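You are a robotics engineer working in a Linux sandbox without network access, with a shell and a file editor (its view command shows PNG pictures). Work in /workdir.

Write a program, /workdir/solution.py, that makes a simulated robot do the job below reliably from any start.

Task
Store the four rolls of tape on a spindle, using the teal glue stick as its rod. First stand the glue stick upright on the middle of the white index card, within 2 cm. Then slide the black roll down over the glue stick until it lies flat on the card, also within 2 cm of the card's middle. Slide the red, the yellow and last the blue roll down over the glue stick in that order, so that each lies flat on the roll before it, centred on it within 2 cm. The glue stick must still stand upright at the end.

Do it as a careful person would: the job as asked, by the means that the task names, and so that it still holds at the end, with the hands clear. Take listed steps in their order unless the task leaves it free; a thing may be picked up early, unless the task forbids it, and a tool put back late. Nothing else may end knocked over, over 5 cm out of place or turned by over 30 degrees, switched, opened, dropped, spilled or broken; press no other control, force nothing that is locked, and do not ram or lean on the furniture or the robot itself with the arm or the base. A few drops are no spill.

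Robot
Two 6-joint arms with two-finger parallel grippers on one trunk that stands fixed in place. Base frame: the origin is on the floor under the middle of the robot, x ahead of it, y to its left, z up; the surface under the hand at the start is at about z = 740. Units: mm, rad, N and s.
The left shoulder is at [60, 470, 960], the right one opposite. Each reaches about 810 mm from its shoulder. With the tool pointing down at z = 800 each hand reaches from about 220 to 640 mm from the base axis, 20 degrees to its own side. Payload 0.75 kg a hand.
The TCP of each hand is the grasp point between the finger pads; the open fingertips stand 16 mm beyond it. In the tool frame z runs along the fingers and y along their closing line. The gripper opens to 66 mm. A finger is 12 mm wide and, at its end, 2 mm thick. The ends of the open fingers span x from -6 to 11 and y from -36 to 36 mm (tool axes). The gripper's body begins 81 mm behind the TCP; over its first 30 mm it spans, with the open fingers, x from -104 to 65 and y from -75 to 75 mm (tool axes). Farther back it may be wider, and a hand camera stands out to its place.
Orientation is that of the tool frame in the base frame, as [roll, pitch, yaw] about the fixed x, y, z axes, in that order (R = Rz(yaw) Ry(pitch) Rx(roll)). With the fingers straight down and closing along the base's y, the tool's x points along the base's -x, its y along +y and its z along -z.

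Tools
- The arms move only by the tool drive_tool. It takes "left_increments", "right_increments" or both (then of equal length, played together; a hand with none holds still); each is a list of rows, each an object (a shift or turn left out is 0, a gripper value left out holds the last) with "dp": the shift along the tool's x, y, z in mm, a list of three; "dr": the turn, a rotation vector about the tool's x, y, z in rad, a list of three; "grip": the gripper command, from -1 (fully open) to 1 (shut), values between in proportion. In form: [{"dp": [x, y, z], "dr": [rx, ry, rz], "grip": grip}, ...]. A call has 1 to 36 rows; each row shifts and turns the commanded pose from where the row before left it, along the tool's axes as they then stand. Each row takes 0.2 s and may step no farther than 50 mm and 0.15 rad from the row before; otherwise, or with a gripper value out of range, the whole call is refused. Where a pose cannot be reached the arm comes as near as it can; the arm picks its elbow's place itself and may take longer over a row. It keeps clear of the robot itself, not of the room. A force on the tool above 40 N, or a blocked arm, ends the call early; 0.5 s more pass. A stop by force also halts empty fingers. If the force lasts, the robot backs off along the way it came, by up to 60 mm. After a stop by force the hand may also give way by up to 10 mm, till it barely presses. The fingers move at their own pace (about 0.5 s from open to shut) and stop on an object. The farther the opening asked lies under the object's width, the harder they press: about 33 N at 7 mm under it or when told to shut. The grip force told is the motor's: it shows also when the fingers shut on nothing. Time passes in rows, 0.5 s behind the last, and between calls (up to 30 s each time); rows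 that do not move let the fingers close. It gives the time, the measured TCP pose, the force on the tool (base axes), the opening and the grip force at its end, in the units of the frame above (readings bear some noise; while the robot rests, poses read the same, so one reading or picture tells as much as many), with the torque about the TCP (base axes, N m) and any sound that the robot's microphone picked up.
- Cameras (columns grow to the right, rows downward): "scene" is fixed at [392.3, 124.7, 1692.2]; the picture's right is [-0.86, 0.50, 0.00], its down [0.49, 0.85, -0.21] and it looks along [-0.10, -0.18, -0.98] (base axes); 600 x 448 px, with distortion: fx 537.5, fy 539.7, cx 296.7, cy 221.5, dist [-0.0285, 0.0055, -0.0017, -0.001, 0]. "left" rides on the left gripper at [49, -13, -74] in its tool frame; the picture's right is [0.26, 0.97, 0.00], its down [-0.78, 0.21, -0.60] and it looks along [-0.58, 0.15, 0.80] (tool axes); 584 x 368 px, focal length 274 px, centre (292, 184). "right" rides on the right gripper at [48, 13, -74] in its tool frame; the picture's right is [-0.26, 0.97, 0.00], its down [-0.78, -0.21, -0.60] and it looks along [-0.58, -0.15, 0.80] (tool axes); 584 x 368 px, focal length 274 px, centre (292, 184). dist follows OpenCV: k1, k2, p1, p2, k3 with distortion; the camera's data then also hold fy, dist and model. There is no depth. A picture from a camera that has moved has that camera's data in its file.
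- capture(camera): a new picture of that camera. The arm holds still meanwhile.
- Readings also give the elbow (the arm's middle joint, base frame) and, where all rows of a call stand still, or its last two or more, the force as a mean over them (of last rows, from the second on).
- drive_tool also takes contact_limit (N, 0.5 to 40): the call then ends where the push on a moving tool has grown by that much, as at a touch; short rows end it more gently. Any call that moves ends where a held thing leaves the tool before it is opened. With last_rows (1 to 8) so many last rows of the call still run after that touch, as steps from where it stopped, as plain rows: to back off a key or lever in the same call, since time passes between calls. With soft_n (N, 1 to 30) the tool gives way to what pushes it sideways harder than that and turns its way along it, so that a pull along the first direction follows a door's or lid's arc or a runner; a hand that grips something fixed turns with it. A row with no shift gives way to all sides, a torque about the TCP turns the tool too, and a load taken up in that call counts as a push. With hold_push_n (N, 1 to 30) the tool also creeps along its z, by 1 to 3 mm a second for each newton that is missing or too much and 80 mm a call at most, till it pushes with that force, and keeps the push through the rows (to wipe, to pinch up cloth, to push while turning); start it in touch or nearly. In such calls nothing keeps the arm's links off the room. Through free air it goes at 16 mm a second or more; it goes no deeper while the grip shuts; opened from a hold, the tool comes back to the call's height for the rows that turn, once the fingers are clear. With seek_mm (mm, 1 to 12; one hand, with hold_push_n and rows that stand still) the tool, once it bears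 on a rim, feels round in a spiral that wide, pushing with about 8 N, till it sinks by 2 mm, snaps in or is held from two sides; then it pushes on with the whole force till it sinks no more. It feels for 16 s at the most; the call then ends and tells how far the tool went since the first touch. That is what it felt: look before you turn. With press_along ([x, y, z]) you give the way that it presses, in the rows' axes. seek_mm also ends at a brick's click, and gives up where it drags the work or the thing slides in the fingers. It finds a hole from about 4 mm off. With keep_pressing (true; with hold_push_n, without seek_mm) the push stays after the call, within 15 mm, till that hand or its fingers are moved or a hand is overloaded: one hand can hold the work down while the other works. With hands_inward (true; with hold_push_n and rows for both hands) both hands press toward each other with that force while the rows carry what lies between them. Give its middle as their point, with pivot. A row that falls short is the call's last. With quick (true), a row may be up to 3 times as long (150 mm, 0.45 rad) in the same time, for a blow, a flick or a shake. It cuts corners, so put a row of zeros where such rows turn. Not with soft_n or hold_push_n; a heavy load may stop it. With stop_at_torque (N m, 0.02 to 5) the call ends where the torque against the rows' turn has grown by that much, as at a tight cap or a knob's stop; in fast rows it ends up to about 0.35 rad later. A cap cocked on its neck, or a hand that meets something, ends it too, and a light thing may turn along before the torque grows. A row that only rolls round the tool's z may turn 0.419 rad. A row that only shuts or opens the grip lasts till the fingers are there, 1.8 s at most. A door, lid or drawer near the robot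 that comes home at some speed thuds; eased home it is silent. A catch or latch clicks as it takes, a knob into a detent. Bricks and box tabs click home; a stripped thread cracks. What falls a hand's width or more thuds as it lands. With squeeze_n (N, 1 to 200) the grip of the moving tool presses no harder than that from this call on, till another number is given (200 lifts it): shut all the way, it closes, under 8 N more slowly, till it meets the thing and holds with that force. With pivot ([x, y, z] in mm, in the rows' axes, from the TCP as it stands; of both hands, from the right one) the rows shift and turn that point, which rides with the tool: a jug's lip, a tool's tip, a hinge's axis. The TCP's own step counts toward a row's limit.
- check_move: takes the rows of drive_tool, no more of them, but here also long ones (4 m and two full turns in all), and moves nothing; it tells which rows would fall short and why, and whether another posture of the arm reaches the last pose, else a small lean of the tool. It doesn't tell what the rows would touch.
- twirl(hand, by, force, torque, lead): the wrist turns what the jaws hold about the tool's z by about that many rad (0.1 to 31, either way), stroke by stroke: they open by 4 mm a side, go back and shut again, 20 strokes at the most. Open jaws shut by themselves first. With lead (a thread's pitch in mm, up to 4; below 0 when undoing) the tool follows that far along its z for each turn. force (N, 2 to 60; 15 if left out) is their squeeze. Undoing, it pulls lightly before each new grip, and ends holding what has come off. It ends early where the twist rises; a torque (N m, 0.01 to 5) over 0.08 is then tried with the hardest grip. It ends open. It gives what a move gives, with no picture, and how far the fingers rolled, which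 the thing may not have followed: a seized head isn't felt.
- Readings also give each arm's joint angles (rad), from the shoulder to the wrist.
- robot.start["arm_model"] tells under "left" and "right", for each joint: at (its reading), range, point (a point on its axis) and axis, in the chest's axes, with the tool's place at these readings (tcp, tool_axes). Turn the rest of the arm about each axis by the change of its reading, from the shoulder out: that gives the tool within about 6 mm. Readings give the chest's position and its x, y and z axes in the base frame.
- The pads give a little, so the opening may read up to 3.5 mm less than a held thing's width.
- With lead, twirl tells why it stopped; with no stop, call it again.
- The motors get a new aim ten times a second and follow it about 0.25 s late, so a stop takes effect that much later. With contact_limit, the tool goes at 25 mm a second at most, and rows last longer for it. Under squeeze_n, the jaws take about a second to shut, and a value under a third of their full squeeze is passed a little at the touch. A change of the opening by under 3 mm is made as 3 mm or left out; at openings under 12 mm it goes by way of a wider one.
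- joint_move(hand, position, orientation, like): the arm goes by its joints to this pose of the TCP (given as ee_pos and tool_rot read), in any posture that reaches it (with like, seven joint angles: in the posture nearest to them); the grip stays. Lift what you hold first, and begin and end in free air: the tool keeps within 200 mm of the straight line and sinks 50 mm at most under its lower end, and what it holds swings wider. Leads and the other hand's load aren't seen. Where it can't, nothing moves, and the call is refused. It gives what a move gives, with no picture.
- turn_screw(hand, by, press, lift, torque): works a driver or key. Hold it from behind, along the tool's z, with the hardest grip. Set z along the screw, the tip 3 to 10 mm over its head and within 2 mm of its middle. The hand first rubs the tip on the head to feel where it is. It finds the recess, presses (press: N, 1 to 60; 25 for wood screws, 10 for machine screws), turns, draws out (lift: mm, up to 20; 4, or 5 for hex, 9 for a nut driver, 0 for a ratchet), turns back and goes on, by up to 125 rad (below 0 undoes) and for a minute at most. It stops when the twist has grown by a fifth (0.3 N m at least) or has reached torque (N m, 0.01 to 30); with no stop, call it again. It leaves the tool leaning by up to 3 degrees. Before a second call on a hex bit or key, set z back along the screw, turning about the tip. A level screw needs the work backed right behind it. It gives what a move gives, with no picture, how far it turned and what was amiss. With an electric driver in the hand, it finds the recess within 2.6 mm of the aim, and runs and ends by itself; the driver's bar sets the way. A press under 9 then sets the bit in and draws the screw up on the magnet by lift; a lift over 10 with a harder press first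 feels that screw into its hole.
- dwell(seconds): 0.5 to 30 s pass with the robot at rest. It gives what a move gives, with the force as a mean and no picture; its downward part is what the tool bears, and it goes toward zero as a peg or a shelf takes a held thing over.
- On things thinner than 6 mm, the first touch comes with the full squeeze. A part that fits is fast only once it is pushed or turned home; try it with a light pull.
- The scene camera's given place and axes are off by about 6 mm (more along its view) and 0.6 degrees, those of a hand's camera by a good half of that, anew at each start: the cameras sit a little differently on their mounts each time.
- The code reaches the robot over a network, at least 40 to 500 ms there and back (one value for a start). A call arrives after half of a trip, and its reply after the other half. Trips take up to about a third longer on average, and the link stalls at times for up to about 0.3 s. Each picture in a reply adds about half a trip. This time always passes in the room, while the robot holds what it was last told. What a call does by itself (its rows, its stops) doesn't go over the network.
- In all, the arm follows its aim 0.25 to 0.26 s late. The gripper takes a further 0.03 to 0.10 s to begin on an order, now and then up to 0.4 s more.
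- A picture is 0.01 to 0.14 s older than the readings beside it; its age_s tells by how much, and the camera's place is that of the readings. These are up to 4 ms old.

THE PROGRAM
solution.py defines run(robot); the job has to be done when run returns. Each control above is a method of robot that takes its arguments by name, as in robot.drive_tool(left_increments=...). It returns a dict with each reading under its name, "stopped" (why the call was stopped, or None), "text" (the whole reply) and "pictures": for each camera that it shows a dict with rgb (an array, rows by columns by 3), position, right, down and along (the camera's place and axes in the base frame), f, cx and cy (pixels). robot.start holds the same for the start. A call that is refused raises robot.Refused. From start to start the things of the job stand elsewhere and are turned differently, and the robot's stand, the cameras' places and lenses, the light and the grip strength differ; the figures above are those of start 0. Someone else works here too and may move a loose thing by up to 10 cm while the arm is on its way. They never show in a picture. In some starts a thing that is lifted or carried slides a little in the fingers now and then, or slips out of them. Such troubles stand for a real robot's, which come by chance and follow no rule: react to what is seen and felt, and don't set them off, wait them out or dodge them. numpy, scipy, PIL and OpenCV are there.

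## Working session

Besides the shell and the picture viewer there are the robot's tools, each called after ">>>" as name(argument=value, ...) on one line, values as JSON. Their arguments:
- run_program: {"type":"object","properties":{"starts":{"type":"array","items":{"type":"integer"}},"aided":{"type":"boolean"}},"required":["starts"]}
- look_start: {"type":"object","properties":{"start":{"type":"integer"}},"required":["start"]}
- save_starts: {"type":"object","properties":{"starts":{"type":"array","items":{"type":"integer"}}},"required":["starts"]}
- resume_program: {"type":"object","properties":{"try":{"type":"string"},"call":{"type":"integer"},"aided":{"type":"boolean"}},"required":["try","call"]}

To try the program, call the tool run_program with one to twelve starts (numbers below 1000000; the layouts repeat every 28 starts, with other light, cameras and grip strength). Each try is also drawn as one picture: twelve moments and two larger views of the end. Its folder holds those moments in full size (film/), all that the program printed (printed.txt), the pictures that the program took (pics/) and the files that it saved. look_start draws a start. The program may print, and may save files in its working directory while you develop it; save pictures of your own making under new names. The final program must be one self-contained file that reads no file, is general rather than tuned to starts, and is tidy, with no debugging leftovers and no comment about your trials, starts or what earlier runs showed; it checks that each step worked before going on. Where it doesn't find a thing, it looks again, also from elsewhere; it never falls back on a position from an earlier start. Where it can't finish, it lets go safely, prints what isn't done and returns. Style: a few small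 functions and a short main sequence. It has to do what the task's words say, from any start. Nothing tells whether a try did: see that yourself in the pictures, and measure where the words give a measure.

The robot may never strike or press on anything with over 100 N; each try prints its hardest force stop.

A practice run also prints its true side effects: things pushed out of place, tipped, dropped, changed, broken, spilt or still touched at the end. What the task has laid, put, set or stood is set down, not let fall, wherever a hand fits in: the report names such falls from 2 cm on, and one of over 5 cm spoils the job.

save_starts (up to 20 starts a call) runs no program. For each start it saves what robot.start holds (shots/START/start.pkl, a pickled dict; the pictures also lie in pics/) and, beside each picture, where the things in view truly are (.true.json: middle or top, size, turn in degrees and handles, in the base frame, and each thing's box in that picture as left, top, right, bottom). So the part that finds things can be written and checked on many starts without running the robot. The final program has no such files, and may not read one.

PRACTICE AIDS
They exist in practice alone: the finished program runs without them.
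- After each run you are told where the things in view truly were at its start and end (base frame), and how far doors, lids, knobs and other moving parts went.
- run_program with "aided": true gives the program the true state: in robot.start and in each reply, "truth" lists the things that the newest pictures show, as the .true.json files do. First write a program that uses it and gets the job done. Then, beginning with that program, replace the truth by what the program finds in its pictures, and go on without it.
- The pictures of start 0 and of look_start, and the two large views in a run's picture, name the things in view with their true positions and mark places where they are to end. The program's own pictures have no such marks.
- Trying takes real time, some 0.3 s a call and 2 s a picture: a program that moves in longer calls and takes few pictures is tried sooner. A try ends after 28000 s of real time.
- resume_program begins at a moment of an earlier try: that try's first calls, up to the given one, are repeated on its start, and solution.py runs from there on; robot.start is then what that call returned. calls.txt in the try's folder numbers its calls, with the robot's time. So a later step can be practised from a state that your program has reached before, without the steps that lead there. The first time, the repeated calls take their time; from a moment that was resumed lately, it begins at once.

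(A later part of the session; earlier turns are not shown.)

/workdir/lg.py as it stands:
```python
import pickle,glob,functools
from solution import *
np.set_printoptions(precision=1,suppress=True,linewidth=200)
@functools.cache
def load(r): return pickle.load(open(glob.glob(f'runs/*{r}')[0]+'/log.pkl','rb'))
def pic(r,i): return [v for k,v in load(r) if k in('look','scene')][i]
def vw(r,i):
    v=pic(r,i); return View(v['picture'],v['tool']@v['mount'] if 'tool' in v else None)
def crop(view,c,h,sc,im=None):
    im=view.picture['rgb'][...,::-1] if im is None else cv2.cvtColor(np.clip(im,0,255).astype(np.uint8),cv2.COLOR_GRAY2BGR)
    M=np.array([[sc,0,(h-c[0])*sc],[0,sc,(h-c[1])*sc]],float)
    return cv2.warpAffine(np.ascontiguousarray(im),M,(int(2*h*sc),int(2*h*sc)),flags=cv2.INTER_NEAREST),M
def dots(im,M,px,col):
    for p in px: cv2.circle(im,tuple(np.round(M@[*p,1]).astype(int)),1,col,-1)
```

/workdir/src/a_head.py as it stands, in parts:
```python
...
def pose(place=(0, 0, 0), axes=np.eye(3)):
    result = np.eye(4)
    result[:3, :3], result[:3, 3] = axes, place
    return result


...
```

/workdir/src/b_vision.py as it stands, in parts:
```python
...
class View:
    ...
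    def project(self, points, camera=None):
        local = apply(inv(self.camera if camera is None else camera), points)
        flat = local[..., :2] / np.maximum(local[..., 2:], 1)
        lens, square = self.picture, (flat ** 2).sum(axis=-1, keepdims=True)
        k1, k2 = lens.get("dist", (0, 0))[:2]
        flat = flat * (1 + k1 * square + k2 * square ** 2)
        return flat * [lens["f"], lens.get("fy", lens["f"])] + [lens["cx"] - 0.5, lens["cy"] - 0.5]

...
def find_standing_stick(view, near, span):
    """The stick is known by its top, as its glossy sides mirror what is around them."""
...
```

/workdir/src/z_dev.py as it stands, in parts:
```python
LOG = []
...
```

>>> run_program(starts=[58,39,40,41,42,43,44,45,69,70,71,72])

```text
start 58: the program ran to its end; ended at 541 s after 240 calls; force stops 0; side effects: none; picture: runs/019_start58/film.png
truly, at the start (base frame, mm): glue stick middle [420.0, 50.0, 781.0], turned -90.0 degrees; index card middle [295.0, -71.0, 740.0], turned -36.0 degrees; insulating tape roll middle [415.0, -233.0, 749.0], turned -145.0 degrees; insulating tape roll middle [439.0, -352.0, 749.0], turned 6.0 degrees; insulating tape roll middle [301.0, -253.0, 749.0], turned 168.0 degrees; insulating tape roll middle [303.0, 170.0, 749.0], turned 123.0 degrees; glue stick cap middle [420.0, 50.0, 820.0], turned -90.0 degrees; kitchen scale tare button middle [528.0, -171.0, 759.0], slid to -0.0 (shut 0.0, open 2.0); large gear wheel middle [545.0, 109.0, 825.0], turned -90.0 degrees; large gear wheel middle [541.0, 155.0, 825.0], turned -90.0 degrees; large gear wheel middle [573.0, 134.0, 825.0], turned -90.0 degrees; dust cloth middle [543.0, -526.0, 741.0], its own corners [[447.0, -432.0, 741.0],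 [445.0, -619.0, 742.0], [632.0, -613.0, 744.0], [634.0, -426.0, 743.0]], 95% lying open; five-hole strut middle [546.0, 225.0, 826.0], turned 10.0 degrees; kitchen scale middle [610.0, -110.0, 749.0], turned -86.0 degrees; five-hole strut middle [545.0, 241.0, 826.0], turned 7.0 degrees; five-hole strut middle [544.0, 257.0, 826.0], turned 4.0 degrees
truly, at the end (base frame, mm): index card middle [295.0, -71.0, 740.0], turned -36.0 degrees; insulating tape roll middle [295.0, -70.0, 750.0], turned -115.0 degrees; insulating tape roll middle [294.0, -71.0, 769.0], turned 50.0 degrees; insulating tape roll middle [295.0, -71.0, 788.0], turned -177.0 degrees; insulating tape roll middle [296.0, -72.0, 807.0], turned 105.0 degrees; plastic bag middle [534.0, 376.0, 886.0]; dust cloth middle [543.0, -526.0, 741.0], its own corners [[447.0, -432.0, 741.0], [445.0, -619.0, 742.0], [632.0, -613.0, 744.0], [634.0, -426.0, 743.0]], 95% lying open; five-hole strut middle [544.0, 257.0, 826.0], turned 4.0 degrees; five-hole strut middle [545.0, 241.0, 826.0], turned 7.0 degrees; five-hole strut middle [546.0, 225.0, 826.0], turned 10.0 degrees; sorting tray middle [627.0, 272.0, 840.0], turned -86.0 degrees; parts tub middle [627.0, 272.0, 805.0], turned -86.0 degrees; large gear wheel middle [541.0, 155.0, 825.0], turned -90.0 degrees
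truly, parts that move: kitchen scale tare button slides from 0 (shut) to 2 (open) mm: -0 at the start, -0 to -0 on the way, -0 at the end; computer power button slides from 0 (shut) to 2 (open) mm: -0 at the start, -0 to -0 on the way, -0 at the end

start 39: the program ran to its end; ended at 533 s after 248 calls; force stops 0; side effects: none; picture: runs/019_start39/film.png
truly, at the start (base frame, mm): glue stick middle [420.0, 150.0, 781.0], turned -90.0 degrees; index card middle [266.0, 29.0, 740.0], turned 25.0 degrees; insulating tape roll middle [419.0, -70.0, 749.0], turned 162.0 degrees; insulating tape roll middle [379.0, -187.0, 749.0], turned 4.0 degrees; insulating tape roll middle [311.0, -99.0, 749.0], turned -124.0 degrees; insulating tape roll middle [235.0, 163.0, 749.0], turned 37.0 degrees; glue stick cap middle [420.0, 150.0, 820.0], turned -90.0 degrees; large gear wheel middle [545.0, 209.0, 825.0], turned -90.0 degrees; large gear wheel middle [541.0, 255.0, 825.0], turned -90.0 degrees; large gear wheel middle [573.0, 234.0, 825.0], turned -90.0 degrees; five-hole strut middle [546.0, 325.0, 826.0], turned 10.0 degrees; five-hole strut middle [545.0, 341.0, 826.0], turned 7.0 degrees; five-hole strut middle [544.0, 357.0, 826.0], turned 4.0 degrees; kitchen scale tare button middle [528.0, -71.0, 759.0], slid to -0.0 (shut 0.0, open 2.0); four-hole strut middle [666.0, 205.0, 826.0], turned 2.0 degrees; bent strut middle [642.0, 339.0, 836.0], turned 91.0 degrees
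truly, at the end (base frame, mm): index card middle [266.0, 30.0, 740.0], turned 25.0 degrees; insulating tape roll middle [268.0, 31.0, 750.0], turned 178.0 degrees; insulating tape roll middle [269.0, 29.0, 769.0], turned 19.0 degrees; insulating tape roll middle [268.0, 29.0, 788.0], turned -124.0 degrees; insulating tape roll middle [269.0, 28.0, 807.0], turned 128.0 degrees; plastic bag middle [534.0, 476.0, 886.0]; large gear wheel middle [522.0, 515.0, 825.0], turned -90.0 degrees; five-hole strut middle [544.0, 357.0, 826.0], turned 4.0 degrees; five-hole strut middle [545.0, 341.0, 826.0], turned 7.0 degrees; five-hole strut middle [546.0, 325.0, 826.0], turned 10.0 degrees; computer power button middle [649.0, -450.0, 970.0], slid to -0.0 (shut 0.0, open 2.0); small model wheel middle [625.0, 497.0, 831.0], turned -90.0 degrees; dust cloth middle [543.0, -426.0, 741.0], its own corners [[447.0, -332.0, 741.0], [445.0, -519.0, 742.0], [632.0, -513.0, 744.0], [634.0, -326.0, 743.0]], 95% lying open; sorting tray middle [627.0, 372.0, 840.0], turned -86.0 degrees; large gear wheel middle [541.0, 255.0, 825.0], turned -90.0 degrees; joining pin middle [643.0, 538.0, 824.0], turned 70.0 degrees
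truly, parts that move: kitchen scale tare button slides from 0 (shut) to 2 (open) mm: -0 at the start, -0 to -0 on the way, -0 at the end; computer power button slides from 0 (shut) to 2 (open) mm: -0 at the start, -0 to -0 on the way, -0 at the end

start 40: the program ran to its end; ended at 546 s after 238 calls; force stops 0; side effects: none; picture: runs/019_start40/film.png
truly, at the start (base frame, mm): glue stick middle [420.0, 150.0, 781.0], turned -90.0 degrees; index card middle [296.0, 0.0, 740.0], turned 84.0 degrees; insulating tape roll middle [442.0, 1.0, 749.0], turned 171.0 degrees; insulating tape roll middle [514.0, -265.0, 749.0], turned -105.0 degrees; insulating tape roll middle [351.0, -250.0, 749.0], turned -73.0 degrees; insulating tape roll middle [347.0, 156.0, 749.0], turned 99.0 degrees; glue stick cap middle [420.0, 150.0, 820.0], turned -90.0 degrees; kitchen scale tare button middle [528.0, -71.0, 759.0], slid to -0.0 (shut 0.0, open 2.0); large gear wheel middle [545.0, 209.0, 825.0], turned -90.0 degrees; large gear wheel middle [541.0, 255.0, 825.0], turned -90.0 degrees; large gear wheel middle [573.0, 234.0, 825.0], turned -90.0 degrees; five-hole strut middle [546.0, 325.0, 826.0], turned 10.0 degrees; five-hole strut middle [545.0, 341.0, 826.0], turned 7.0 degrees; kitchen scale middle [610.0, -10.0, 749.0], turned -86.0 degrees; five-hole strut middle [544.0, 357.0, 826.0], turned 4.0 degrees; dust cloth middle [543.0, -426.0, 741.0], its own corners [[447.0, -332.0, 741.0], [445.0, -519.0, 742.0], [632.0, -513.0, 744.0], [634.0, -326.0, 743.0]], 95% lying open
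truly, at the end (base frame, mm): glue stick middle [297.0, 1.0, 781.0], turned -135.0 degrees; index card middle [296.0, 0.0, 740.0], turned 84.0 degrees; insulating tape roll middle [298.0, -1.0, 750.0], turned 156.0 degrees; insulating tape roll middle [298.0, 2.0, 769.0], turned -81.0 degrees; insulating tape roll middle [297.0, 1.0, 788.0], turned -43.0 degrees; insulating tape roll middle [297.0, 1.0, 807.0], turned 85.0 degrees; plastic bag middle [534.0, 476.0, 886.0]; five-hole strut middle [544.0, 357.0, 826.0], turned 4.0 degrees; five-hole strut middle [545.0, 341.0, 826.0], turned 7.0 degrees; computer power button middle [649.0, -450.0, 970.0], slid to -0.0 (shut 0.0, open 2.0); five-hole strut middle [546.0, 325.0, 826.0], turned 10.0 degrees; dust cloth middle [543.0, -426.0, 741.0], its own corners [[447.0, -332.0, 741.0], [445.0, -519.0, 742.0], [632.0, -513.0, 744.0], [634.0, -326.0, 743.0]], 95% lying open; sorting tray middle [627.0, 372.0, 840.0], turned -86.0 degrees; large gear wheel middle [541.0, 255.0, 825.0], turned -90.0 degrees; parts tub middle [627.0, 372.0, 805.0], turned -86.0 degrees; large gear wheel middle [545.0, 209.0, 825.0], turned -90.0 degrees
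truly, parts that move: kitchen scale tare button slides from 0 (shut) to 2 (open) mm: -0 at the start, -0 to -0 on the way, -0 at the end; computer power button slides from 0 (shut) to 2 (open) mm: -0 at the start, -0 to -0 on the way, -0 at the end
setback: the red roll is no longer where it was

start 41: the program ran to its end; ended at 618 s after 249 calls; force stops 0; side effects: none; picture: runs/019_start41/film.png
truly, at the start (base frame, mm): glue stick middle [420.0, 100.0, 781.0], turned -90.0 degrees; index card middle [291.0, -55.0, 740.0], turned 115.0 degrees; insulating tape roll middle [427.0, -43.0, 749.0], turned 173.0 degrees; insulating tape roll middle [460.0, -259.0, 749.0], turned 103.0 degrees; insulating tape roll middle [356.0, -215.0, 749.0], turned 70.0 degrees; insulating tape roll middle [359.0, 83.0, 749.0], turned 178.0 degrees; glue stick cap middle [420.0, 100.0, 820.0], turned -90.0 degrees; large gear wheel middle [573.0, 184.0, 825.0], turned -90.0 degrees; five-hole strut middle [546.0, 275.0, 826.0], turned 10.0 degrees; kitchen scale tare button middle [528.0, -121.0, 759.0], slid to -0.0 (shut 0.0, open 2.0); five-hole strut middle [545.0, 291.0, 826.0], turned 7.0 degrees; five-hole strut middle [544.0, 307.0, 826.0], turned 4.0 degrees; kitchen scale middle [610.0, -60.0, 749.0], turned -86.0 degrees; joining pin middle [653.0, 253.0, 832.0], turned 106.0 degrees; four-hole strut middle [676.0, 213.0, 826.0], turned 40.0 degrees; three-hole strut middle [645.0, 283.0, 834.0], turned -154.0 degrees
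truly, at the end (base frame, mm): index card middle [291.0, -54.0, 740.0], turned 115.0 degrees; insulating tape roll middle [293.0, -56.0, 750.0], turned -172.0 degrees; insulating tape roll middle [294.0, -54.0, 769.0], turned 135.0 degrees; insulating tape roll middle [294.0, -54.0, 788.0], turned 81.0 degrees; insulating tape roll middle [294.0, -55.0, 807.0], turned 164.0 degrees; plastic bag middle [534.0, 426.0, 886.0]; five-hole strut middle [544.0, 307.0, 826.0], turned 4.0 degrees; dust cloth middle [543.0, -476.0, 741.0], its own corners [[447.0, -382.0, 741.0], [445.0, -569.0, 742.0], [632.0, -563.0, 744.0], [634.0, -376.0, 743.0]], 95% lying open; five-hole strut middle [545.0, 291.0, 826.0], turned 7.0 degrees; five-hole strut middle [546.0, 275.0, 826.0], turned 10.0 degrees; sorting tray middle [627.0, 322.0, 840.0], turned -86.0 degrees; large gear wheel middle [541.0, 205.0, 825.0], turned -90.0 degrees; parts tub middle [627.0, 322.0, 805.0], turned -86.0 degrees; bent strut middle [642.0, 289.0, 836.0], turned 91.0 degrees; three-hole strut middle [645.0, 283.0, 834.0], turned -154.0 degrees; large gear wheel middle [573.0, 184.0, 825.0], turned -90.0 degrees
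truly, parts that move: kitchen scale tare button slides from 0 (shut) to 2 (open) mm: -0 at the start, -0 to -0 on the way, -0 at the end; computer power button slides from 0 (shut) to 2 (open) mm: -0 at the start, -0 to -0 on the way, -0 at the end

start 42: the program ran to its end; ended at 579 s after 244 calls; force stops 0; side effects: none; picture: runs/019_start42/film.png
truly, at the start (base frame, mm): glue stick middle [420.0, 100.0, 781.0], turned -90.0 degrees; index card middle [397.0, -5.0, 740.0], turned 169.0 degrees; insulating tape roll middle [418.0, -117.0, 749.0], turned 170.0 degrees; insulating tape roll middle [364.0, -333.0, 749.0], turned 90.0 degrees; insulating tape roll middle [229.0, -265.0, 749.0], turned 39.0 degrees; insulating tape roll middle [328.0, 190.0, 749.0], turned 3.0 degrees; glue stick cap middle [420.0, 100.0, 820.0], turned -90.0 degrees; large gear wheel middle [545.0, 159.0, 825.0], turned -90.0 degrees; large gear wheel middle [541.0, 205.0, 825.0], turned -90.0 degrees; kitchen scale tare button middle [528.0, -121.0, 759.0], slid to -0.0 (shut 0.0, open 2.0); large gear wheel middle [573.0, 184.0, 825.0], turned -90.0 degrees; kitchen scale middle [610.0, -60.0, 749.0], turned -86.0 degrees; dust cloth middle [543.0, -476.0, 741.0], its own corners [[447.0, -382.0, 741.0], [446.0, -569.0, 742.0], [632.0, -563.0, 744.0], [634.0, -376.0, 743.0]], 95% lying open; square axle middle [679.0, 172.0, 831.0], turned 47.0 degrees; bent strut middle [678.0, 170.0, 826.0], turned 125.0 degrees; bent strut middle [681.0, 212.0, 834.0], turned -44.0 degrees
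truly, at the end (base frame, mm): index card middle [397.0, -5.0, 740.0], turned 169.0 degrees; insulating tape roll middle [398.0, -5.0, 750.0], turned -175.0 degrees; insulating tape roll middle [398.0, -6.0, 769.0], turned 119.0 degrees; insulating tape roll middle [396.0, -6.0, 788.0], turned -50.0 degrees; insulating tape roll middle [396.0, -6.0, 807.0], turned -12.0 degrees; plastic bag middle [534.0, 426.0, 886.0]; large gear wheel middle [522.0, 465.0, 825.0], turned -90.0 degrees; computer power button middle [649.0, -500.0, 970.0], slid to -0.0 (shut 0.0, open 2.0); five-hole strut middle [544.0, 307.0, 826.0], turned 4.0 degrees; five-hole strut middle [545.0, 291.0, 826.0], turned 7.0 degrees; dust cloth middle [543.0, -476.0, 741.0], its own corners [[447.0, -382.0, 741.0], [446.0, -569.0, 742.0], [632.0, -563.0, 744.0], [634.0, -376.0, 743.0]], 95% lying open; five-hole strut middle [546.0, 275.0, 826.0], turned 10.0 degrees; sorting tray middle [627.0, 322.0, 840.0], turned -86.0 degrees; large gear wheel middle [541.0, 205.0, 825.0], turned -90.0 degrees; parts tub middle [627.0, 322.0, 805.0], turned -86.0 degrees; bent strut middle [642.0, 289.0, 836.0], turned 91.0 degrees
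truly, parts that move: kitchen scale tare button slides from 0 (shut) to 2 (open) mm: -0 at the start, -0 to -0 on the way, -0 at the end; computer power button slides from 0 (shut) to 2 (open) mm: -0 at the start, -0 to -0 on the way, -0 at the end

start 43: the program ran to its end; ended at 529 s after 249 calls; force stops 0; side effects: none; picture: runs/019_start43/film.png
truly, at the start (base frame, mm): glue stick middle [420.0, 50.0, 781.0], turned -90.0 degrees; index card middle [310.0, -42.0, 740.0], turned -93.0 degrees; insulating tape roll middle [433.0, -151.0, 749.0], turned -123.0 degrees; insulating tape roll middle [441.0, -283.0, 749.0], turned 165.0 degrees; insulating tape roll middle [260.0, -173.0, 749.0], turned 74.0 degrees; insulating tape roll middle [297.0, 172.0, 749.0], turned 170.0 degrees; glue stick cap middle [420.0, 50.0, 820.0], turned -90.0 degrees; kitchen scale tare button middle [528.0, -171.0, 759.0], slid to -0.0 (shut 0.0, open 2.0); large gear wheel middle [545.0, 109.0, 825.0], turned -90.0 degrees; computer power button middle [649.0, -550.0, 970.0], slid to -0.0 (shut 0.0, open 2.0); large gear wheel middle [541.0, 155.0, 825.0], turned -90.0 degrees; dust cloth middle [543.0, -526.0, 741.0], its own corners [[447.0, -432.0, 741.0], [445.0, -619.0, 742.0], [632.0, -613.0, 744.0], [634.0, -426.0, 743.0]], 95% lying open; large gear wheel middle [573.0, 134.0, 825.0], turned -90.0 degrees; kitchen scale middle [610.0, -110.0, 749.0], turned -86.0 degrees; five-hole strut middle [546.0, 225.0, 826.0], turned 10.0 degrees; rubber stamp middle [740.0, -410.0, 779.0], turned -80.0 degrees
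truly, at the end (base frame, mm): glue stick middle [309.0, -41.0, 781.0], turned -136.0 degrees; index card middle [310.0, -41.0, 740.0], turned -93.0 degrees; insulating tape roll middle [310.0, -40.0, 750.0], turned -107.0 degrees; insulating tape roll middle [310.0, -40.0, 769.0], turned -165.0 degrees; insulating tape roll middle [309.0, -41.0, 788.0], turned 105.0 degrees; insulating tape roll middle [297.0, 172.0, 749.0], turned 170.0 degrees; plastic bag middle [534.0, 376.0, 886.0]; large gear wheel middle [522.0, 415.0, 825.0], turned -90.0 degrees; computer power button middle [649.0, -550.0, 970.0], slid to -0.0 (shut 0.0, open 2.0); dust cloth middle [543.0, -526.0, 741.0], its own corners [[447.0, -432.0, 741.0], [445.0, -619.0, 742.0], [632.0, -613.0, 744.0], [634.0, -426.0, 743.0]], 95% lying open; small model wheel middle [625.0, 397.0, 831.0], turned -90.0 degrees; five-hole strut middle [544.0, 257.0, 826.0], turned 4.0 degrees; five-hole strut middle [545.0, 241.0, 826.0], turned 7.0 degrees; three-hole strut middle [652.0, 394.0, 826.0], turned -86.0 degrees; five-hole strut middle [546.0, 225.0, 826.0], turned 10.0 degrees; sorting tray middle [627.0, 272.0, 840.0], turned -86.0 degrees
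truly, parts that move: kitchen scale tare button slides from 0 (shut) to 2 (open) mm: -0 at the start, -0 to -0 on the way, -0 at the end; computer power button slides from 0 (shut) to 2 (open) mm: -0 at the start, -0 to -0 on the way, -0 at the end
setback: the blue roll is out of reach
setback: the blue roll is out of reach
setback: the blue roll is out of reach
setback: the blue roll is out of reach
setback: the blue roll is out of reach
setback: the blue roll is out of reach
Stopped, as the blue roll is out of reach. Not done: slide the blue roll on

start 44: the program ran to its end; ended at 528 s after 239 calls; force stops 0; side effects: none; picture: runs/019_start44/film.png
truly, at the start (base frame, mm): glue stick middle [420.0, 150.0, 781.0], turned -90.0 degrees; index card middle [270.0, 94.0, 740.0], turned -14.0 degrees; insulating tape roll middle [370.0, -37.0, 749.0], turned -8.0 degrees; insulating tape roll middle [531.0, -236.0, 749.0], turned -55.0 degrees; insulating tape roll middle [348.0, -163.0, 749.0], turned 26.0 degrees; insulating tape roll middle [289.0, 179.0, 749.0], turned -82.0 degrees; glue stick cap middle [420.0, 150.0, 820.0], turned -90.0 degrees; large gear wheel middle [545.0, 209.0, 825.0], turned -90.0 degrees; large gear wheel middle [541.0, 255.0, 825.0], turned -90.0 degrees; large gear wheel middle [573.0, 234.0, 825.0], turned -90.0 degrees; five-hole strut middle [546.0, 325.0, 826.0], turned 10.0 degrees; five-hole strut middle [545.0, 341.0, 826.0], turned 7.0 degrees; five-hole strut middle [544.0, 357.0, 826.0], turned 4.0 degrees; kitchen scale tare button middle [528.0, -71.0, 759.0], slid to -0.0 (shut 0.0, open 2.0); plastic bag middle [534.0, 476.0, 886.0]; bent strut middle [642.0, 339.0, 836.0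], turned 91.0 degrees
truly, at the end (base frame, mm): glue stick middle [272.0, 92.0, 781.0], turned -135.0 degrees; index card middle [271.0, 93.0, 740.0], turned -14.0 degrees; insulating tape roll middle [273.0, 91.0, 750.0], turned -23.0 degrees; insulating tape roll middle [273.0, 92.0, 769.0], turned -10.0 degrees; insulating tape roll middle [272.0, 92.0, 788.0], turned 56.0 degrees; insulating tape roll middle [273.0, 92.0, 807.0], turned -172.0 degrees; computer power button middle [649.0, -450.0, 970.0], slid to -0.0 (shut 0.0, open 2.0); dust cloth middle [543.0, -426.0, 741.0], its own corners [[447.0, -332.0, 741.0], [445.0, -519.0, 742.0], [632.0, -513.0, 744.0], [634.0, -326.0, 743.0]], 95% lying open; sorting tray middle [627.0, 372.0, 840.0], turned -86.0 degrees; parts tub middle [627.0, 372.0, 805.0], turned -86.0 degrees; large gear wheel middle [573.0, 234.0, 825.0], turned -90.0 degrees; large gear wheel middle [545.0, 209.0, 825.0], turned -90.0 degrees
truly, parts that move: kitchen scale tare button slides from 0 (shut) to 2 (open) mm: -0 at the start, -0 to -0 on the way, -0 at the end; computer power button slides from 0 (shut) to 2 (open) mm: -0 at the start, -0 to -0 on the way, -0 at the end

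start 45: the program ran to its end; ended at 676 s after 271 calls; force stops 0; side effects: none; picture: runs/019_start45/film.png
truly, at the start (base frame, mm): glue stick middle [470.0, 100.0, 781.0], turned -90.0 degrees; index card middle [335.0, 37.0, 740.0], turned 82.0 degrees; insulating tape roll middle [486.0, -111.0, 749.0], turned 89.0 degrees; insulating tape roll middle [465.0, -282.0, 749.0], turned 24.0 degrees; insulating tape roll middle [325.0, -163.0, 749.0], turned -2.0 degrees; insulating tape roll middle [442.0, 267.0, 749.0], turned 134.0 degrees; glue stick cap middle [470.0, 100.0, 820.0], turned -90.0 degrees; large gear wheel middle [595.0, 159.0, 825.0], turned -90.0 degrees; large gear wheel middle [591.0, 205.0, 825.0], turned -90.0 degrees; large gear wheel middle [623.0, 184.0, 825.0], turned -90.0 degrees; five-hole strut middle [596.0, 275.0, 826.0], turned 10.0 degrees; five-hole strut middle [595.0, 291.0, 826.0], turned 7.0 degrees; five-hole strut middle [594.0, 307.0, 826.0], turned 4.0 degrees; plastic bag middle [584.0, 426.0, 886.0]; bent strut middle [692.0, 289.0, 836.0], turned 91.0 degrees; sorting tray middle [677.0, 322.0, 840.0], turned -86.0 degrees
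truly, at the end (base frame, mm): index card middle [335.0, 37.0, 740.0], turned 82.0 degrees; insulating tape roll middle [337.0, 37.0, 750.0], turned 104.0 degrees; insulating tape roll middle [337.0, 38.0, 769.0], turned 54.0 degrees; insulating tape roll middle [337.0, 36.0, 788.0], turned 13.0 degrees; insulating tape roll middle [337.0, 36.0, 807.0], turned -105.0 degrees; plastic bag middle [584.0, 426.0, 886.0]; five-hole strut middle [594.0, 307.0, 826.0], turned 4.0 degrees; dust cloth middle [593.0, -476.0, 741.0], its own corners [[497.0, -382.0, 741.0], [495.0, -569.0, 742.0], [682.0, -563.0, 744.0], [684.0, -376.0, 743.0]], 95% lying open; five-hole strut middle [595.0, 291.0, 826.0], turned 7.0 degrees; five-hole strut middle [596.0, 275.0, 826.0], turned 10.0 degrees; sorting tray middle [677.0, 322.0, 840.0], turned -86.0 degrees; large gear wheel middle [591.0, 205.0, 825.0], turned -90.0 degrees; parts tub middle [677.0, 322.0, 805.0], turned -86.0 degrees
truly, parts that move: kitchen scale tare button slides from 0 (shut) to 2 (open) mm: -0 at the start, -0 to -0 on the way, -0 at the end; computer power button slides from 0 (shut) to 2 (open) mm: -0 at the start, -0 to -0 on the way, -0 at the end

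start 69: the program ran to its end; ended at 672 s after 294 calls; force stops 0; side effects: none; picture: runs/019_start69/film.png
truly, at the start (base frame, mm): glue stick middle [420.0, 100.0, 781.0], turned -90.0 degrees; index card middle [291.0, -55.0, 740.0], turned 115.0 degrees; insulating tape roll middle [427.0, -43.0, 749.0], turned 173.0 degrees; insulating tape roll middle [460.0, -259.0, 749.0], turned 103.0 degrees; insulating tape roll middle [356.0, -215.0, 749.0], turned 70.0 degrees; insulating tape roll middle [359.0, 83.0, 749.0], turned 178.0 degrees; glue stick cap middle [420.0, 100.0, 820.0], turned -90.0 degrees; large gear wheel middle [545.0, 159.0, 825.0], turned -90.0 degrees; large gear wheel middle [541.0, 205.0, 825.0], turned -90.0 degrees; kitchen scale tare button middle [528.0, -121.0, 759.0], slid to -0.0 (shut 0.0, open 2.0); large gear wheel middle [573.0, 184.0, 825.0], turned -90.0 degrees; five-hole strut middle [546.0, 275.0, 826.0], turned 10.0 degrees; five-hole strut middle [545.0, 291.0, 826.0], turned 7.0 degrees; five-hole strut middle [544.0, 307.0, 826.0], turned 4.0 degrees; kitchen scale middle [610.0, -60.0, 749.0], turned -86.0 degrees; bent strut middle [642.0, 289.0, 836.0], turned 91.0 degrees
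truly, at the end (base frame, mm): index card middle [292.0, -54.0, 740.0], turned 116.0 degrees; insulating tape roll middle [296.0, -51.0, 750.0], turned 159.0 degrees; insulating tape roll middle [297.0, -50.0, 769.0], turned 133.0 degrees; insulating tape roll middle [296.0, -50.0, 788.0], turned 85.0 degrees; insulating tape roll middle [296.0, -53.0, 807.0], turned 163.0 degrees; plastic bag middle [534.0, 426.0, 886.0]; large gear wheel middle [522.0, 465.0, 825.0], turned -90.0 degrees; computer power button middle [649.0, -500.0, 970.0], slid to -0.0 (shut 0.0, open 2.0); five-hole strut middle [544.0, 307.0, 826.0], turned 4.0 degrees; five-hole strut middle [545.0, 291.0, 826.0], turned 7.0 degrees; dust cloth middle [543.0, -476.0, 741.0], its own corners [[447.0, -382.0, 741.0], [445.0, -569.0, 742.0], [632.0, -563.0, 744.0], [634.0, -376.0, 743.0]], 95% lying open; five-hole strut middle [546.0, 275.0, 826.0], turned 10.0 degrees; sorting tray middle [627.0, 322.0, 840.0], turned -86.0 degrees; parts tub middle [627.0, 322.0, 805.0], turned -86.0 degrees; large gear wheel middle [541.0, 205.0, 825.0], turned -90.0 degrees; large gear wheel middle [573.0, 184.0, 825.0], turned -90.0 degrees
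truly, parts that move: kitchen scale tare button slides from 0 (shut) to 2 (open) mm: -0 at the start, -0 to -0 on the way, -0 at the end; computer power button slides from 0 (shut) to 2 (open) mm: -0 at the start, -0 to -0 on the way, -0 at the end
setback: the right hand met something

start 70: the program ran to its end; ended at 540 s after 244 calls; force stops 0; side effects: none; picture: runs/019_start70/film.png
truly, at the start (base frame, mm): glue stick middle [420.0, 100.0, 781.0], turned -90.0 degrees; index card middle [397.0, -5.0, 740.0], turned 169.0 degrees; insulating tape roll middle [418.0, -117.0, 749.0], turned 169.0 degrees; insulating tape roll middle [364.0, -333.0, 749.0], turned 90.0 degrees; insulating tape roll middle [229.0, -265.0, 749.0], turned 39.0 degrees; insulating tape roll middle [328.0, 190.0, 749.0], turned 3.0 degrees; glue stick cap middle [420.0, 100.0, 820.0], turned -90.0 degrees; large gear wheel middle [573.0, 184.0, 825.0], turned -90.0 degrees; five-hole strut middle [546.0, 275.0, 826.0], turned 10.0 degrees; kitchen scale tare button middle [528.0, -121.0, 759.0], slid to -0.0 (shut 0.0, open 2.0); five-hole strut middle [545.0, 291.0, 826.0], turned 7.0 degrees; four-hole strut middle [666.0, 155.0, 826.0], turned 2.0 degrees; kitchen scale middle [610.0, -60.0, 749.0], turned -86.0 degrees; five-hole strut middle [544.0, 307.0, 826.0], turned 4.0 degrees; square axle middle [679.0, 172.0, 831.0], turned 47.0 degrees; bent strut middle [678.0, 170.0, 826.0], turned 125.0 degrees
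truly, at the end (base frame, mm): index card middle [397.0, -5.0, 740.0], turned 169.0 degrees; insulating tape roll middle [400.0, -4.0, 750.0], turned -176.0 degrees; insulating tape roll middle [399.0, -6.0, 769.0], turned 125.0 degrees; insulating tape roll middle [399.0, -5.0, 788.0], turned -46.0 degrees; insulating tape roll middle [399.0, -6.0, 807.0], turned -14.0 degrees; plastic bag middle [534.0, 426.0, 886.0]; computer power button middle [649.0, -500.0, 970.0], slid to -0.0 (shut 0.0, open 2.0); five-hole strut middle [544.0, 307.0, 826.0], turned 4.0 degrees; dust cloth middle [543.0, -476.0, 741.0], its own corners [[447.0, -382.0, 741.0], [445.0, -569.0, 742.0], [632.0, -563.0, 744.0], [634.0, -376.0, 743.0]], 95% lying open; five-hole strut middle [545.0, 291.0, 826.0], turned 7.0 degrees; five-hole strut middle [546.0, 275.0, 826.0], turned 10.0 degrees; sorting tray middle [627.0, 322.0, 840.0], turned -86.0 degrees; parts tub middle [627.0, 322.0, 805.0], turned -86.0 degrees; large gear wheel middle [541.0, 205.0, 825.0], turned -90.0 degrees; bent strut middle [642.0, 289.0, 836.0], turned 91.0 degrees; three-hole strut middle [645.0, 283.0, 834.0], turned -154.0 degrees
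truly, parts that move: kitchen scale tare button slides from 0 (shut) to 2 (open) mm: -0 at the start, -0 to -0 on the way, -0 at the end; computer power button slides from 0 (shut) to 2 (open) mm: -0 at the start, -0 to -0 on the way, -0 at the end

start 71: the program ran to its end; ended at 639 s after 254 calls; force stops 0; side effects: none; picture: runs/019_start71/film.png
truly, at the start (base frame, mm): glue stick middle [420.0, 50.0, 781.0], turned -90.0 degrees; index card middle [310.0, -42.0, 740.0], turned -93.0 degrees; insulating tape roll middle [433.0, -151.0, 749.0], turned -123.0 degrees; insulating tape roll middle [441.0, -283.0, 749.0], turned 165.0 degrees; insulating tape roll middle [260.0, -173.0, 749.0], turned 74.0 degrees; insulating tape roll middle [297.0, 172.0, 749.0], turned 170.0 degrees; glue stick cap middle [420.0, 50.0, 820.0], turned -90.0 degrees; large gear wheel middle [545.0, 109.0, 825.0], turned -90.0 degrees; large gear wheel middle [541.0, 155.0, 825.0], turned -90.0 degrees; large gear wheel middle [573.0, 134.0, 825.0], turned -90.0 degrees; five-hole strut middle [546.0, 225.0, 826.0], turned 10.0 degrees; kitchen scale tare button middle [528.0, -171.0, 759.0], slid to -0.0 (shut 0.0, open 2.0); five-hole strut middle [545.0, 241.0, 826.0], turned 7.0 degrees; five-hole strut middle [544.0, 257.0, 826.0], turned 4.0 degrees; dust cloth middle [543.0, -526.0, 741.0], its own corners [[447.0, -432.0, 741.0], [445.0, -619.0, 742.0], [632.0, -613.0, 744.0], [634.0, -426.0, 743.0]], 95% lying open; square axle middle [679.0, 122.0, 831.0], turned 47.0 degrees
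truly, at the end (base frame, mm): index card middle [310.0, -41.0, 740.0], turned -93.0 degrees; insulating tape roll middle [311.0, -42.0, 750.0], turned -108.0 degrees; insulating tape roll middle [312.0, -42.0, 769.0], turned -165.0 degrees; insulating tape roll middle [311.0, -43.0, 788.0], turned 81.0 degrees; insulating tape roll middle [311.0, -44.0, 807.0], turned 155.0 degrees; plastic bag middle [534.0, 376.0, 886.0]; dust cloth middle [543.0, -526.0, 741.0], its own corners [[447.0, -432.0, 741.0], [445.0, -619.0, 742.0], [632.0, -613.0, 744.0], [634.0, -426.0, 743.0]], 95% lying open; five-hole strut middle [544.0, 257.0, 826.0], turned 4.0 degrees; five-hole strut middle [545.0, 241.0, 826.0], turned 7.0 degrees; five-hole strut middle [546.0, 225.0, 826.0], turned 10.0 degrees; sorting tray middle [627.0, 272.0, 840.0], turned -86.0 degrees; parts tub middle [627.0, 272.0, 805.0], turned -86.0 degrees; large gear wheel middle [541.0, 155.0, 825.0], turned -90.0 degrees; bent strut middle [642.0, 239.0, 836.0], turned 91.0 degrees; three-hole strut middle [645.0, 233.0, 834.0], turned -154.0 degrees
truly, parts that move: kitchen scale tare button slides from 0 (shut) to 2 (open) mm: -0 at the start, -0 to -0 on the way, -0 at the end; computer power button slides from 0 (shut) to 2 (open) mm: -0 at the start, -0 to -0 on the way, -0 at the end

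start 72: the program ran to its end; ended at 615 s after 263 calls; force stops 0; side effects: none; picture: runs/019_start72/film.png
truly, at the start (base frame, mm): glue stick middle [420.0, 150.0, 781.0], turned -90.0 degrees; index card middle [270.0, 94.0, 740.0], turned -14.0 degrees; insulating tape roll middle [370.0, -37.0, 749.0], turned -8.0 degrees; insulating tape roll middle [531.0, -236.0, 749.0], turned -55.0 degrees; insulating tape roll middle [348.0, -163.0, 749.0], turned 26.0 degrees; insulating tape roll middle [289.0, 179.0, 749.0], turned -82.0 degrees; glue stick cap middle [420.0, 150.0, 820.0], turned -90.0 degrees; large gear wheel middle [545.0, 209.0, 825.0], turned -90.0 degrees; large gear wheel middle [541.0, 255.0, 825.0], turned -90.0 degrees; large gear wheel middle [573.0, 234.0, 825.0], turned -90.0 degrees; five-hole strut middle [546.0, 325.0, 826.0], turned 10.0 degrees; five-hole strut middle [545.0, 341.0, 826.0], turned 7.0 degrees; five-hole strut middle [544.0, 357.0, 826.0], turned 4.0 degrees; kitchen scale tare button middle [528.0, -71.0, 759.0], slid to -0.0 (shut 0.0, open 2.0); plastic bag middle [534.0, 476.0, 886.0]; three-hole strut middle [645.0, 333.0, 834.0], turned -154.0 degrees
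truly, at the end (base frame, mm): index card middle [271.0, 92.0, 740.0], turned -14.0 degrees; insulating tape roll middle [275.0, 88.0, 750.0], turned -23.0 degrees; insulating tape roll middle [275.0, 88.0, 769.0], turned -10.0 degrees; insulating tape roll middle [275.0, 87.0, 788.0], turned 57.0 degrees; insulating tape roll middle [276.0, 86.0, 807.0], turned -98.0 degrees; plastic bag middle [534.0, 476.0, 886.0]; large gear wheel middle [522.0, 515.0, 825.0], turned -90.0 degrees; five-hole strut middle [544.0, 357.0, 826.0], turned 4.0 degrees; five-hole strut middle [545.0, 341.0, 826.0], turned 7.0 degrees; computer power button middle [649.0, -450.0, 970.0], slid to -0.0 (shut 0.0, open 2.0); five-hole strut middle [546.0, 325.0, 826.0], turned 10.0 degrees; dust cloth middle [543.0, -426.0, 741.0], its own corners [[447.0, -332.0, 741.0], [445.0, -519.0, 742.0], [632.0, -513.0, 744.0], [634.0, -326.0, 743.0]], 95% lying open; sorting tray middle [627.0, 372.0, 840.0], turned -86.0 degrees; large gear wheel middle [541.0, 255.0, 825.0], turned -90.0 degrees; parts tub middle [627.0, 372.0, 805.0], turned -86.0 degrees; bent strut middle [642.0, 339.0, 836.0], turned 91.0 degrees
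truly, parts that move: kitchen scale tare button slides from 0 (shut) to 2 (open) mm: -0 at the start, -0 to -0 on the way, -0 at the end; computer power button slides from 0 (shut) to 2 (open) mm: -0 at the start, -0 to -0 on the way, -0 at the end
```

```bash
cd /workdir && python3 rep.py 019; python3 show.py 019_start43 truth,move,look,scene,roll,card 1 52 | grep calib | cut -c1-220;  python3 show.py 019_start43 truth,move,look,scene 190 215 | cut -c1-220
```

```text
019_start39 cal 6/0.5 6/0.8 Fmax 12.4 pics 75 | glue l t11 c19 | black r t0 c54 e0.8 | red r t0 c39 e1.2 | yellow r t0 c51 e0.7 | blue l t0 c45 e0.7
019_start40 cal 6/0.6 6/0.6 Fmax 4.1 pics 78 | glue l t11 c19 | black l t11 c54 e0.9 | red r t0 c71 !!c121#40 z63 the red roll is no longer where it was | red r t0 c50 e1.5 | yellow r t0 c100 e1.4 | blue l t0 c53 e0.9
019_start41 cal 6/0.7 6/0.5 Fmax 17.9 pics 75 | glue l t11 c19 | black r t0 c26 e0.9 slide#36 z21 [-2 0 -1 5 1] | red r t0 c44 slide#43 z157 [0 0 6 0 0] e0.4 | yellow r t0 c81 e1.2 | blue l t5 c46 slide#68 z157 [-1 0 1 4 0] e0.5
019_start42 cal 6/0.7 6/0.5 Fmax 6.2 pics 75 | glue l t11 c19 | black r t5 c34 e1.2 | red r t5 c56 e1.1 | yellow r t5 c100 e0.7 | blue l t5 c37 e0.7
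019_start43 cal 6/0.6 6/0.5 Fmax 6.9 pics 69 | glue l t11 c19 slide#21 z90 [-1 1 7 -1 0] | black r t0 c54 e0.6 | red r t0 c100 e1.1 | yellow r t0 c38 slide#57 z158 [ 0 0 4 -1 0] e0.9 | blue l t0 c80 | blue l t0 c80 !!c211#63 z270 the blue roll is out of reach | blue l t0 c80 | blue l t0 c80 !!c218#64 z270 the blue roll is out of reach | blue l t0 c80 | blue l t0 c80 !!c225#65 z270 the blue roll is out of reach | blue l t0 c80 | blue l t0 c80 !!c232#66 z270 the blue roll is out of reach | blue l t0 c80 | blue l t0 c80 !!c239#67 z270 the blue roll is out of reach | blue l t0 c80 | blue l t0 c80 !!c246#68 z270 the blue roll is out of reach
019_start44 cal 6/0.7 6/0.6 Fmax 10.5 pics 75 | glue l t11 c19 | black l t11 c59 e1.1 | red r t11 c84 e0.5 | yellow r t11 c100 e0.2 | blue l t-5 c22 e0.5
019_start45 cal 6/0.6 6/0.7 Fmax 4.1 pics 87 | glue l t11 c19 slide#21 z89 [-1 1 3 -1 0] | black r t5 c65 e0.3 | red r t5 c78 e0.8 | yellow r t5 c83 e1.0 | blue l t-5 c21 slide#81 z159 [ 0 0 1 -3 0] e0.5 slide#84 z84 [-3 1 -2 10 -2] slide#85 z78 [ 3 0 2 -7 1]
019_start58 cal 6/0.5 6/0.8 Fmax 6.5 pics 75 | glue l t11 c19 slide#21 z94 [-1 0 4 -1 1] | black r t0 c44 e0.2 | red r t0 c81 e0.5 | yellow r t0 c83 e0.9 | blue l t11 c72 e0.2
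019_start69 cal 6/0.6 6/0.5 Fmax 20.6 pics 93 | glue l t11 c19 | black r t0 c28 e1.0 !!c122#38 z20 the right hand met something | black r t0 c32 e0.4 | red r t0 c42 e1.1 | yellow r t0 c82 e0.9 | blue l t5 c46 e0.5
019_start70 cal 6/0.5 6/0.4 Fmax 6.1 pics 75 | glue l t11 c19 slide#21 z94 [-1 0 3 -1 1] | black r t5 c33 e0.3 | red r t5 c56 e1.1 | yellow r t5 c100 e0.7 | blue l t5 c39 slide#68 z160 [0 0 6 3 0] e1.0
019_start71 cal 6/0.5 6/0.5 Fmax 6.8 pics 77 | glue l t11 c19 slide#21 z97 [0 0 4 0 0] | black r t0 c54 e0.5 slide#34 z61 [-1 0 0 3 0] | red r t0 c100 e0.7 | yellow r t0 c38 | yellow r t0 c82 e0.6 | blue l t5 c68 e0.6
019_start72 cal 5/0.6 6/0.8 Fmax 16.4 pics 76 | glue l t11 c19 | black l t11 c59 | black l t11 c58 e1.6 | red r t11 c83 e1.2 | yellow r t11 c100 e1.5 | blue l t5 c21 e0.4
23 calib #6 side right n 6 offs [ 0.1 -0. -0.9 -0.3 -0.5 -3.2] rest [-17.6 -12.8 -5.5 -0.4 0.6 -0. ] mount [ 47. 14.1 -75.2] err [0.1 0.4 0.6]
45 calib #13 side left n 6 offs [ 0.7 -0.1 -0.6 0.3 0.6 1.8] rest [-5.9 -8.5 -3.5 -0.7 -0.3 -0.2] mount [ 47.8 -15. -80.2] err [0.1 0.3 0.5]
191 roll #58 c yellow at [297.4 -52.9 841.8] axis [ 0.2 -0.3] score 0.83 share 0.97
191 held #58 at [ 2.6 -0.1 24.7] axis [-0.6 -0.1]
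193 roll #59 c yellow at [298.1 -53. 818.1] axis [-0.3 0.1] score 0.83 share 1.0
193 held #59 at [ 2.6 -0.1 24.8] axis [-0.6 0. ]
193 stick #59 at [297.7 -52.2 739.5] score 0.96 share 1.0
193 entry #59 off [-0.4 0.8]
195 roll #60 c yellow at [296.9 -52.1 786.6] axis [ 0.3 -0.1] score 0.38 share 0.68
195 held #60 at [ 2.6 -0. 24.8] axis [-0.5 -0.2]
197 roll #61 c yellow at [298.8 -52.1 777.6] axis [-0.9 -1.1] score 0.38 share 0.67
197 held #61 at [ 2. -0.2 24.8] axis [0.9 0.1]
201 grip [299.6 -50.9 800.2] F 0.6 w 66.0 t 438.8
205 roll #62 c yellow at [297.3 -52.8 779.5] axis [-1.4 -2.4] score 0.46 share 0.74
205 stick #62 at [297.6 -52.6 740. ] score 0.95 share 0.9
207 card #63 at [298.4 -53.4 740. ] score 0.8618404269218445 share 0.88
207 roll #63 c blue at [287. 159. 740.] score 0.98
207 stick #63 at [532.1 427.4 740. ] score 0.71 share 0.58
209 plan #63 thing blue roll side left cost 0.44 tilt 0.0 checks 2 clear 80.48 q0 [ 0.9 0.5 2. -0. 0.7 -0.2] q1 [ 1. 0.7 1.6 -0. 0.9 -0.1]
211 plan #63 thing blue roll side left cost 0.43 tilt 0.0 checks 2 clear 80.48 q0 [ 0.9 0.5 2. -0. 0.7 -0.2] q1 [ 0.7 0.4 2.1 -0. 0.6 -0.1]
211 setback #63 text the blue roll is out of reach
212 grip [ 328.9 -487.3 1011.6] F -0.7 w 66.0 t 466.4
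213 grip [ 330.9 488.1 1010.1] F -0.4 w 65.6 t 467.4
214 card #64 at [298.4 -53.4 740. ] score 0.8627457618713379 share 0.88
214 roll #64 c blue at [287. 159. 740.] score 0.98
214 stick #64 at [532.1 426.9 740. ] score 0.71 share 0.6
```

```bash
cd /workdir && cat > t14.py <<'E'
from lg import *
v=vw('019_start43',63)
ims=[]
for p in ([298,-53,834],[532,427,834]):
    c=v.project(np.array(p,float))
    ims.append(crop(v,c,30,6)[0]); ims.append(crop(v,c,30,6,v.channels['teal']*4)[0]); ims.append(crop(v,c,30,6,v.channels['tealness']*850)[0])
    print(v.picture['rgb'][int(c[1])-2:int(c[1])+3,int(c[0])-2:int(c[0])+3].mean((0,1)))
cv2.imwrite('pics/h.png',np.vstack([np.hstack(ims[:3]),np.hstack(ims[3:])]))
LOG.clear(); find_standing_stick(v,pose([298,-53,740]),(40,40)); print(LOG)
for k,x in load('019_start43'):
    if k=='stick': print(x['at'],round(x['score'],2),round(x['share'],2),end=' | ')
E
python3 t14.py; cat t13.py
```

```text
[ 69.8 121.2 109.4]
[ 67.9 135.4 131.6]
[('stick', {'at': array([297.9, -50.3, 740. ]), 'score': np.float64(0.564097914543317), 'share': np.float64(0.7638888888888888)})]
[407.2  37.3 740. ] 0.86 0.85 | [410.1  36.1 740. ] 0.91 0.82 | [409.8  36.  740. ] 0.86 0.74 | [409.6  36.2 740. ] 0.84 0.74 | [297.8 -52.8 740. ] 0.85 0.94 | [297.8 -52.7 740. ] 0.85 0.94 | [297.6 -53.  740. ] 0.94 1.0 | [296.5 -53.7 740. ] 0.96 0.83 | [297.7 -53.3 739.6] 0.97 1.0 | [297.  -52.7 740. ] 0.98 0.96 | [297.4 -52.  740. ] 0.87 0.93 | [297.5 -52.1 740. ] 0.94 1.0 | [296.2 -53.1 740. ] 0.95 0.85 | [297.5 -52.1 739.6] 0.97 1.0 | [297.2 -53.  740. ] 0.98 0.97 | [297.7 -52.1 740. ] 0.72 0.86 | [297.4 -52.2 740. ] 0.94 1.0 | [296.3 -52.7 740. ] 0.96 0.86 | [297.7 -52.2 739.5] 0.96 1.0 | [297.6 -52.6 740. ] 0.95 0.9 | [532.1 427.4 740. ] 0.71 0.58 | [532.1 426.9 740.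 ] 0.71 0.6 | [531.8 426.8 740. ] 0.7 0.58 | [532.4 427.1 740. ] 0.7 0.61 | [532.3 427.5 740. ] 0.7 0.57 | [532.  426.8 740. ] 0.7 0.57 | from lg import *
import sys
from collections import defaultdict
D=defaultdict(list)
for d in sorted(glob.glob('runs/0*')):
    if d<'runs/'+sys.argv[1]: continue
    try: L=pickle.load(open(d+'/log.pkl','rb'))
    except Exception: continue
    ctx=None;n=-1;phase='survey'
    for k,v in L:
        if k=='plan': phase='home'
        if k=='grip': phase='held' if v['opening']<64.5 else 'after'
        if k=='scene': n+=1; phase='survey'; ctx='scene'
        if k=='look': n+=1; ctx=phase
        if k in('roll','stick'): D[k,ctx].append((round(float(v['score']),2),round(float(v.get('share',9)),2),d[5:].replace('start','')+'#%d'%n+v.get('c','')[:3]))
        if k=='heldstick': D[k,ctx].append((9,round(float(v['share']),2),d[5:].replace('start','')+'#%d'%n))
for k,v in D.items():
    v=[x for x in v if not x[2].startswith(('017_28','017_29'))]
    print(k,len(v)); print('   ',*sorted(v)[:7]); print('   ',*sorted(v,key=lambda x:x[1])[:7])
```

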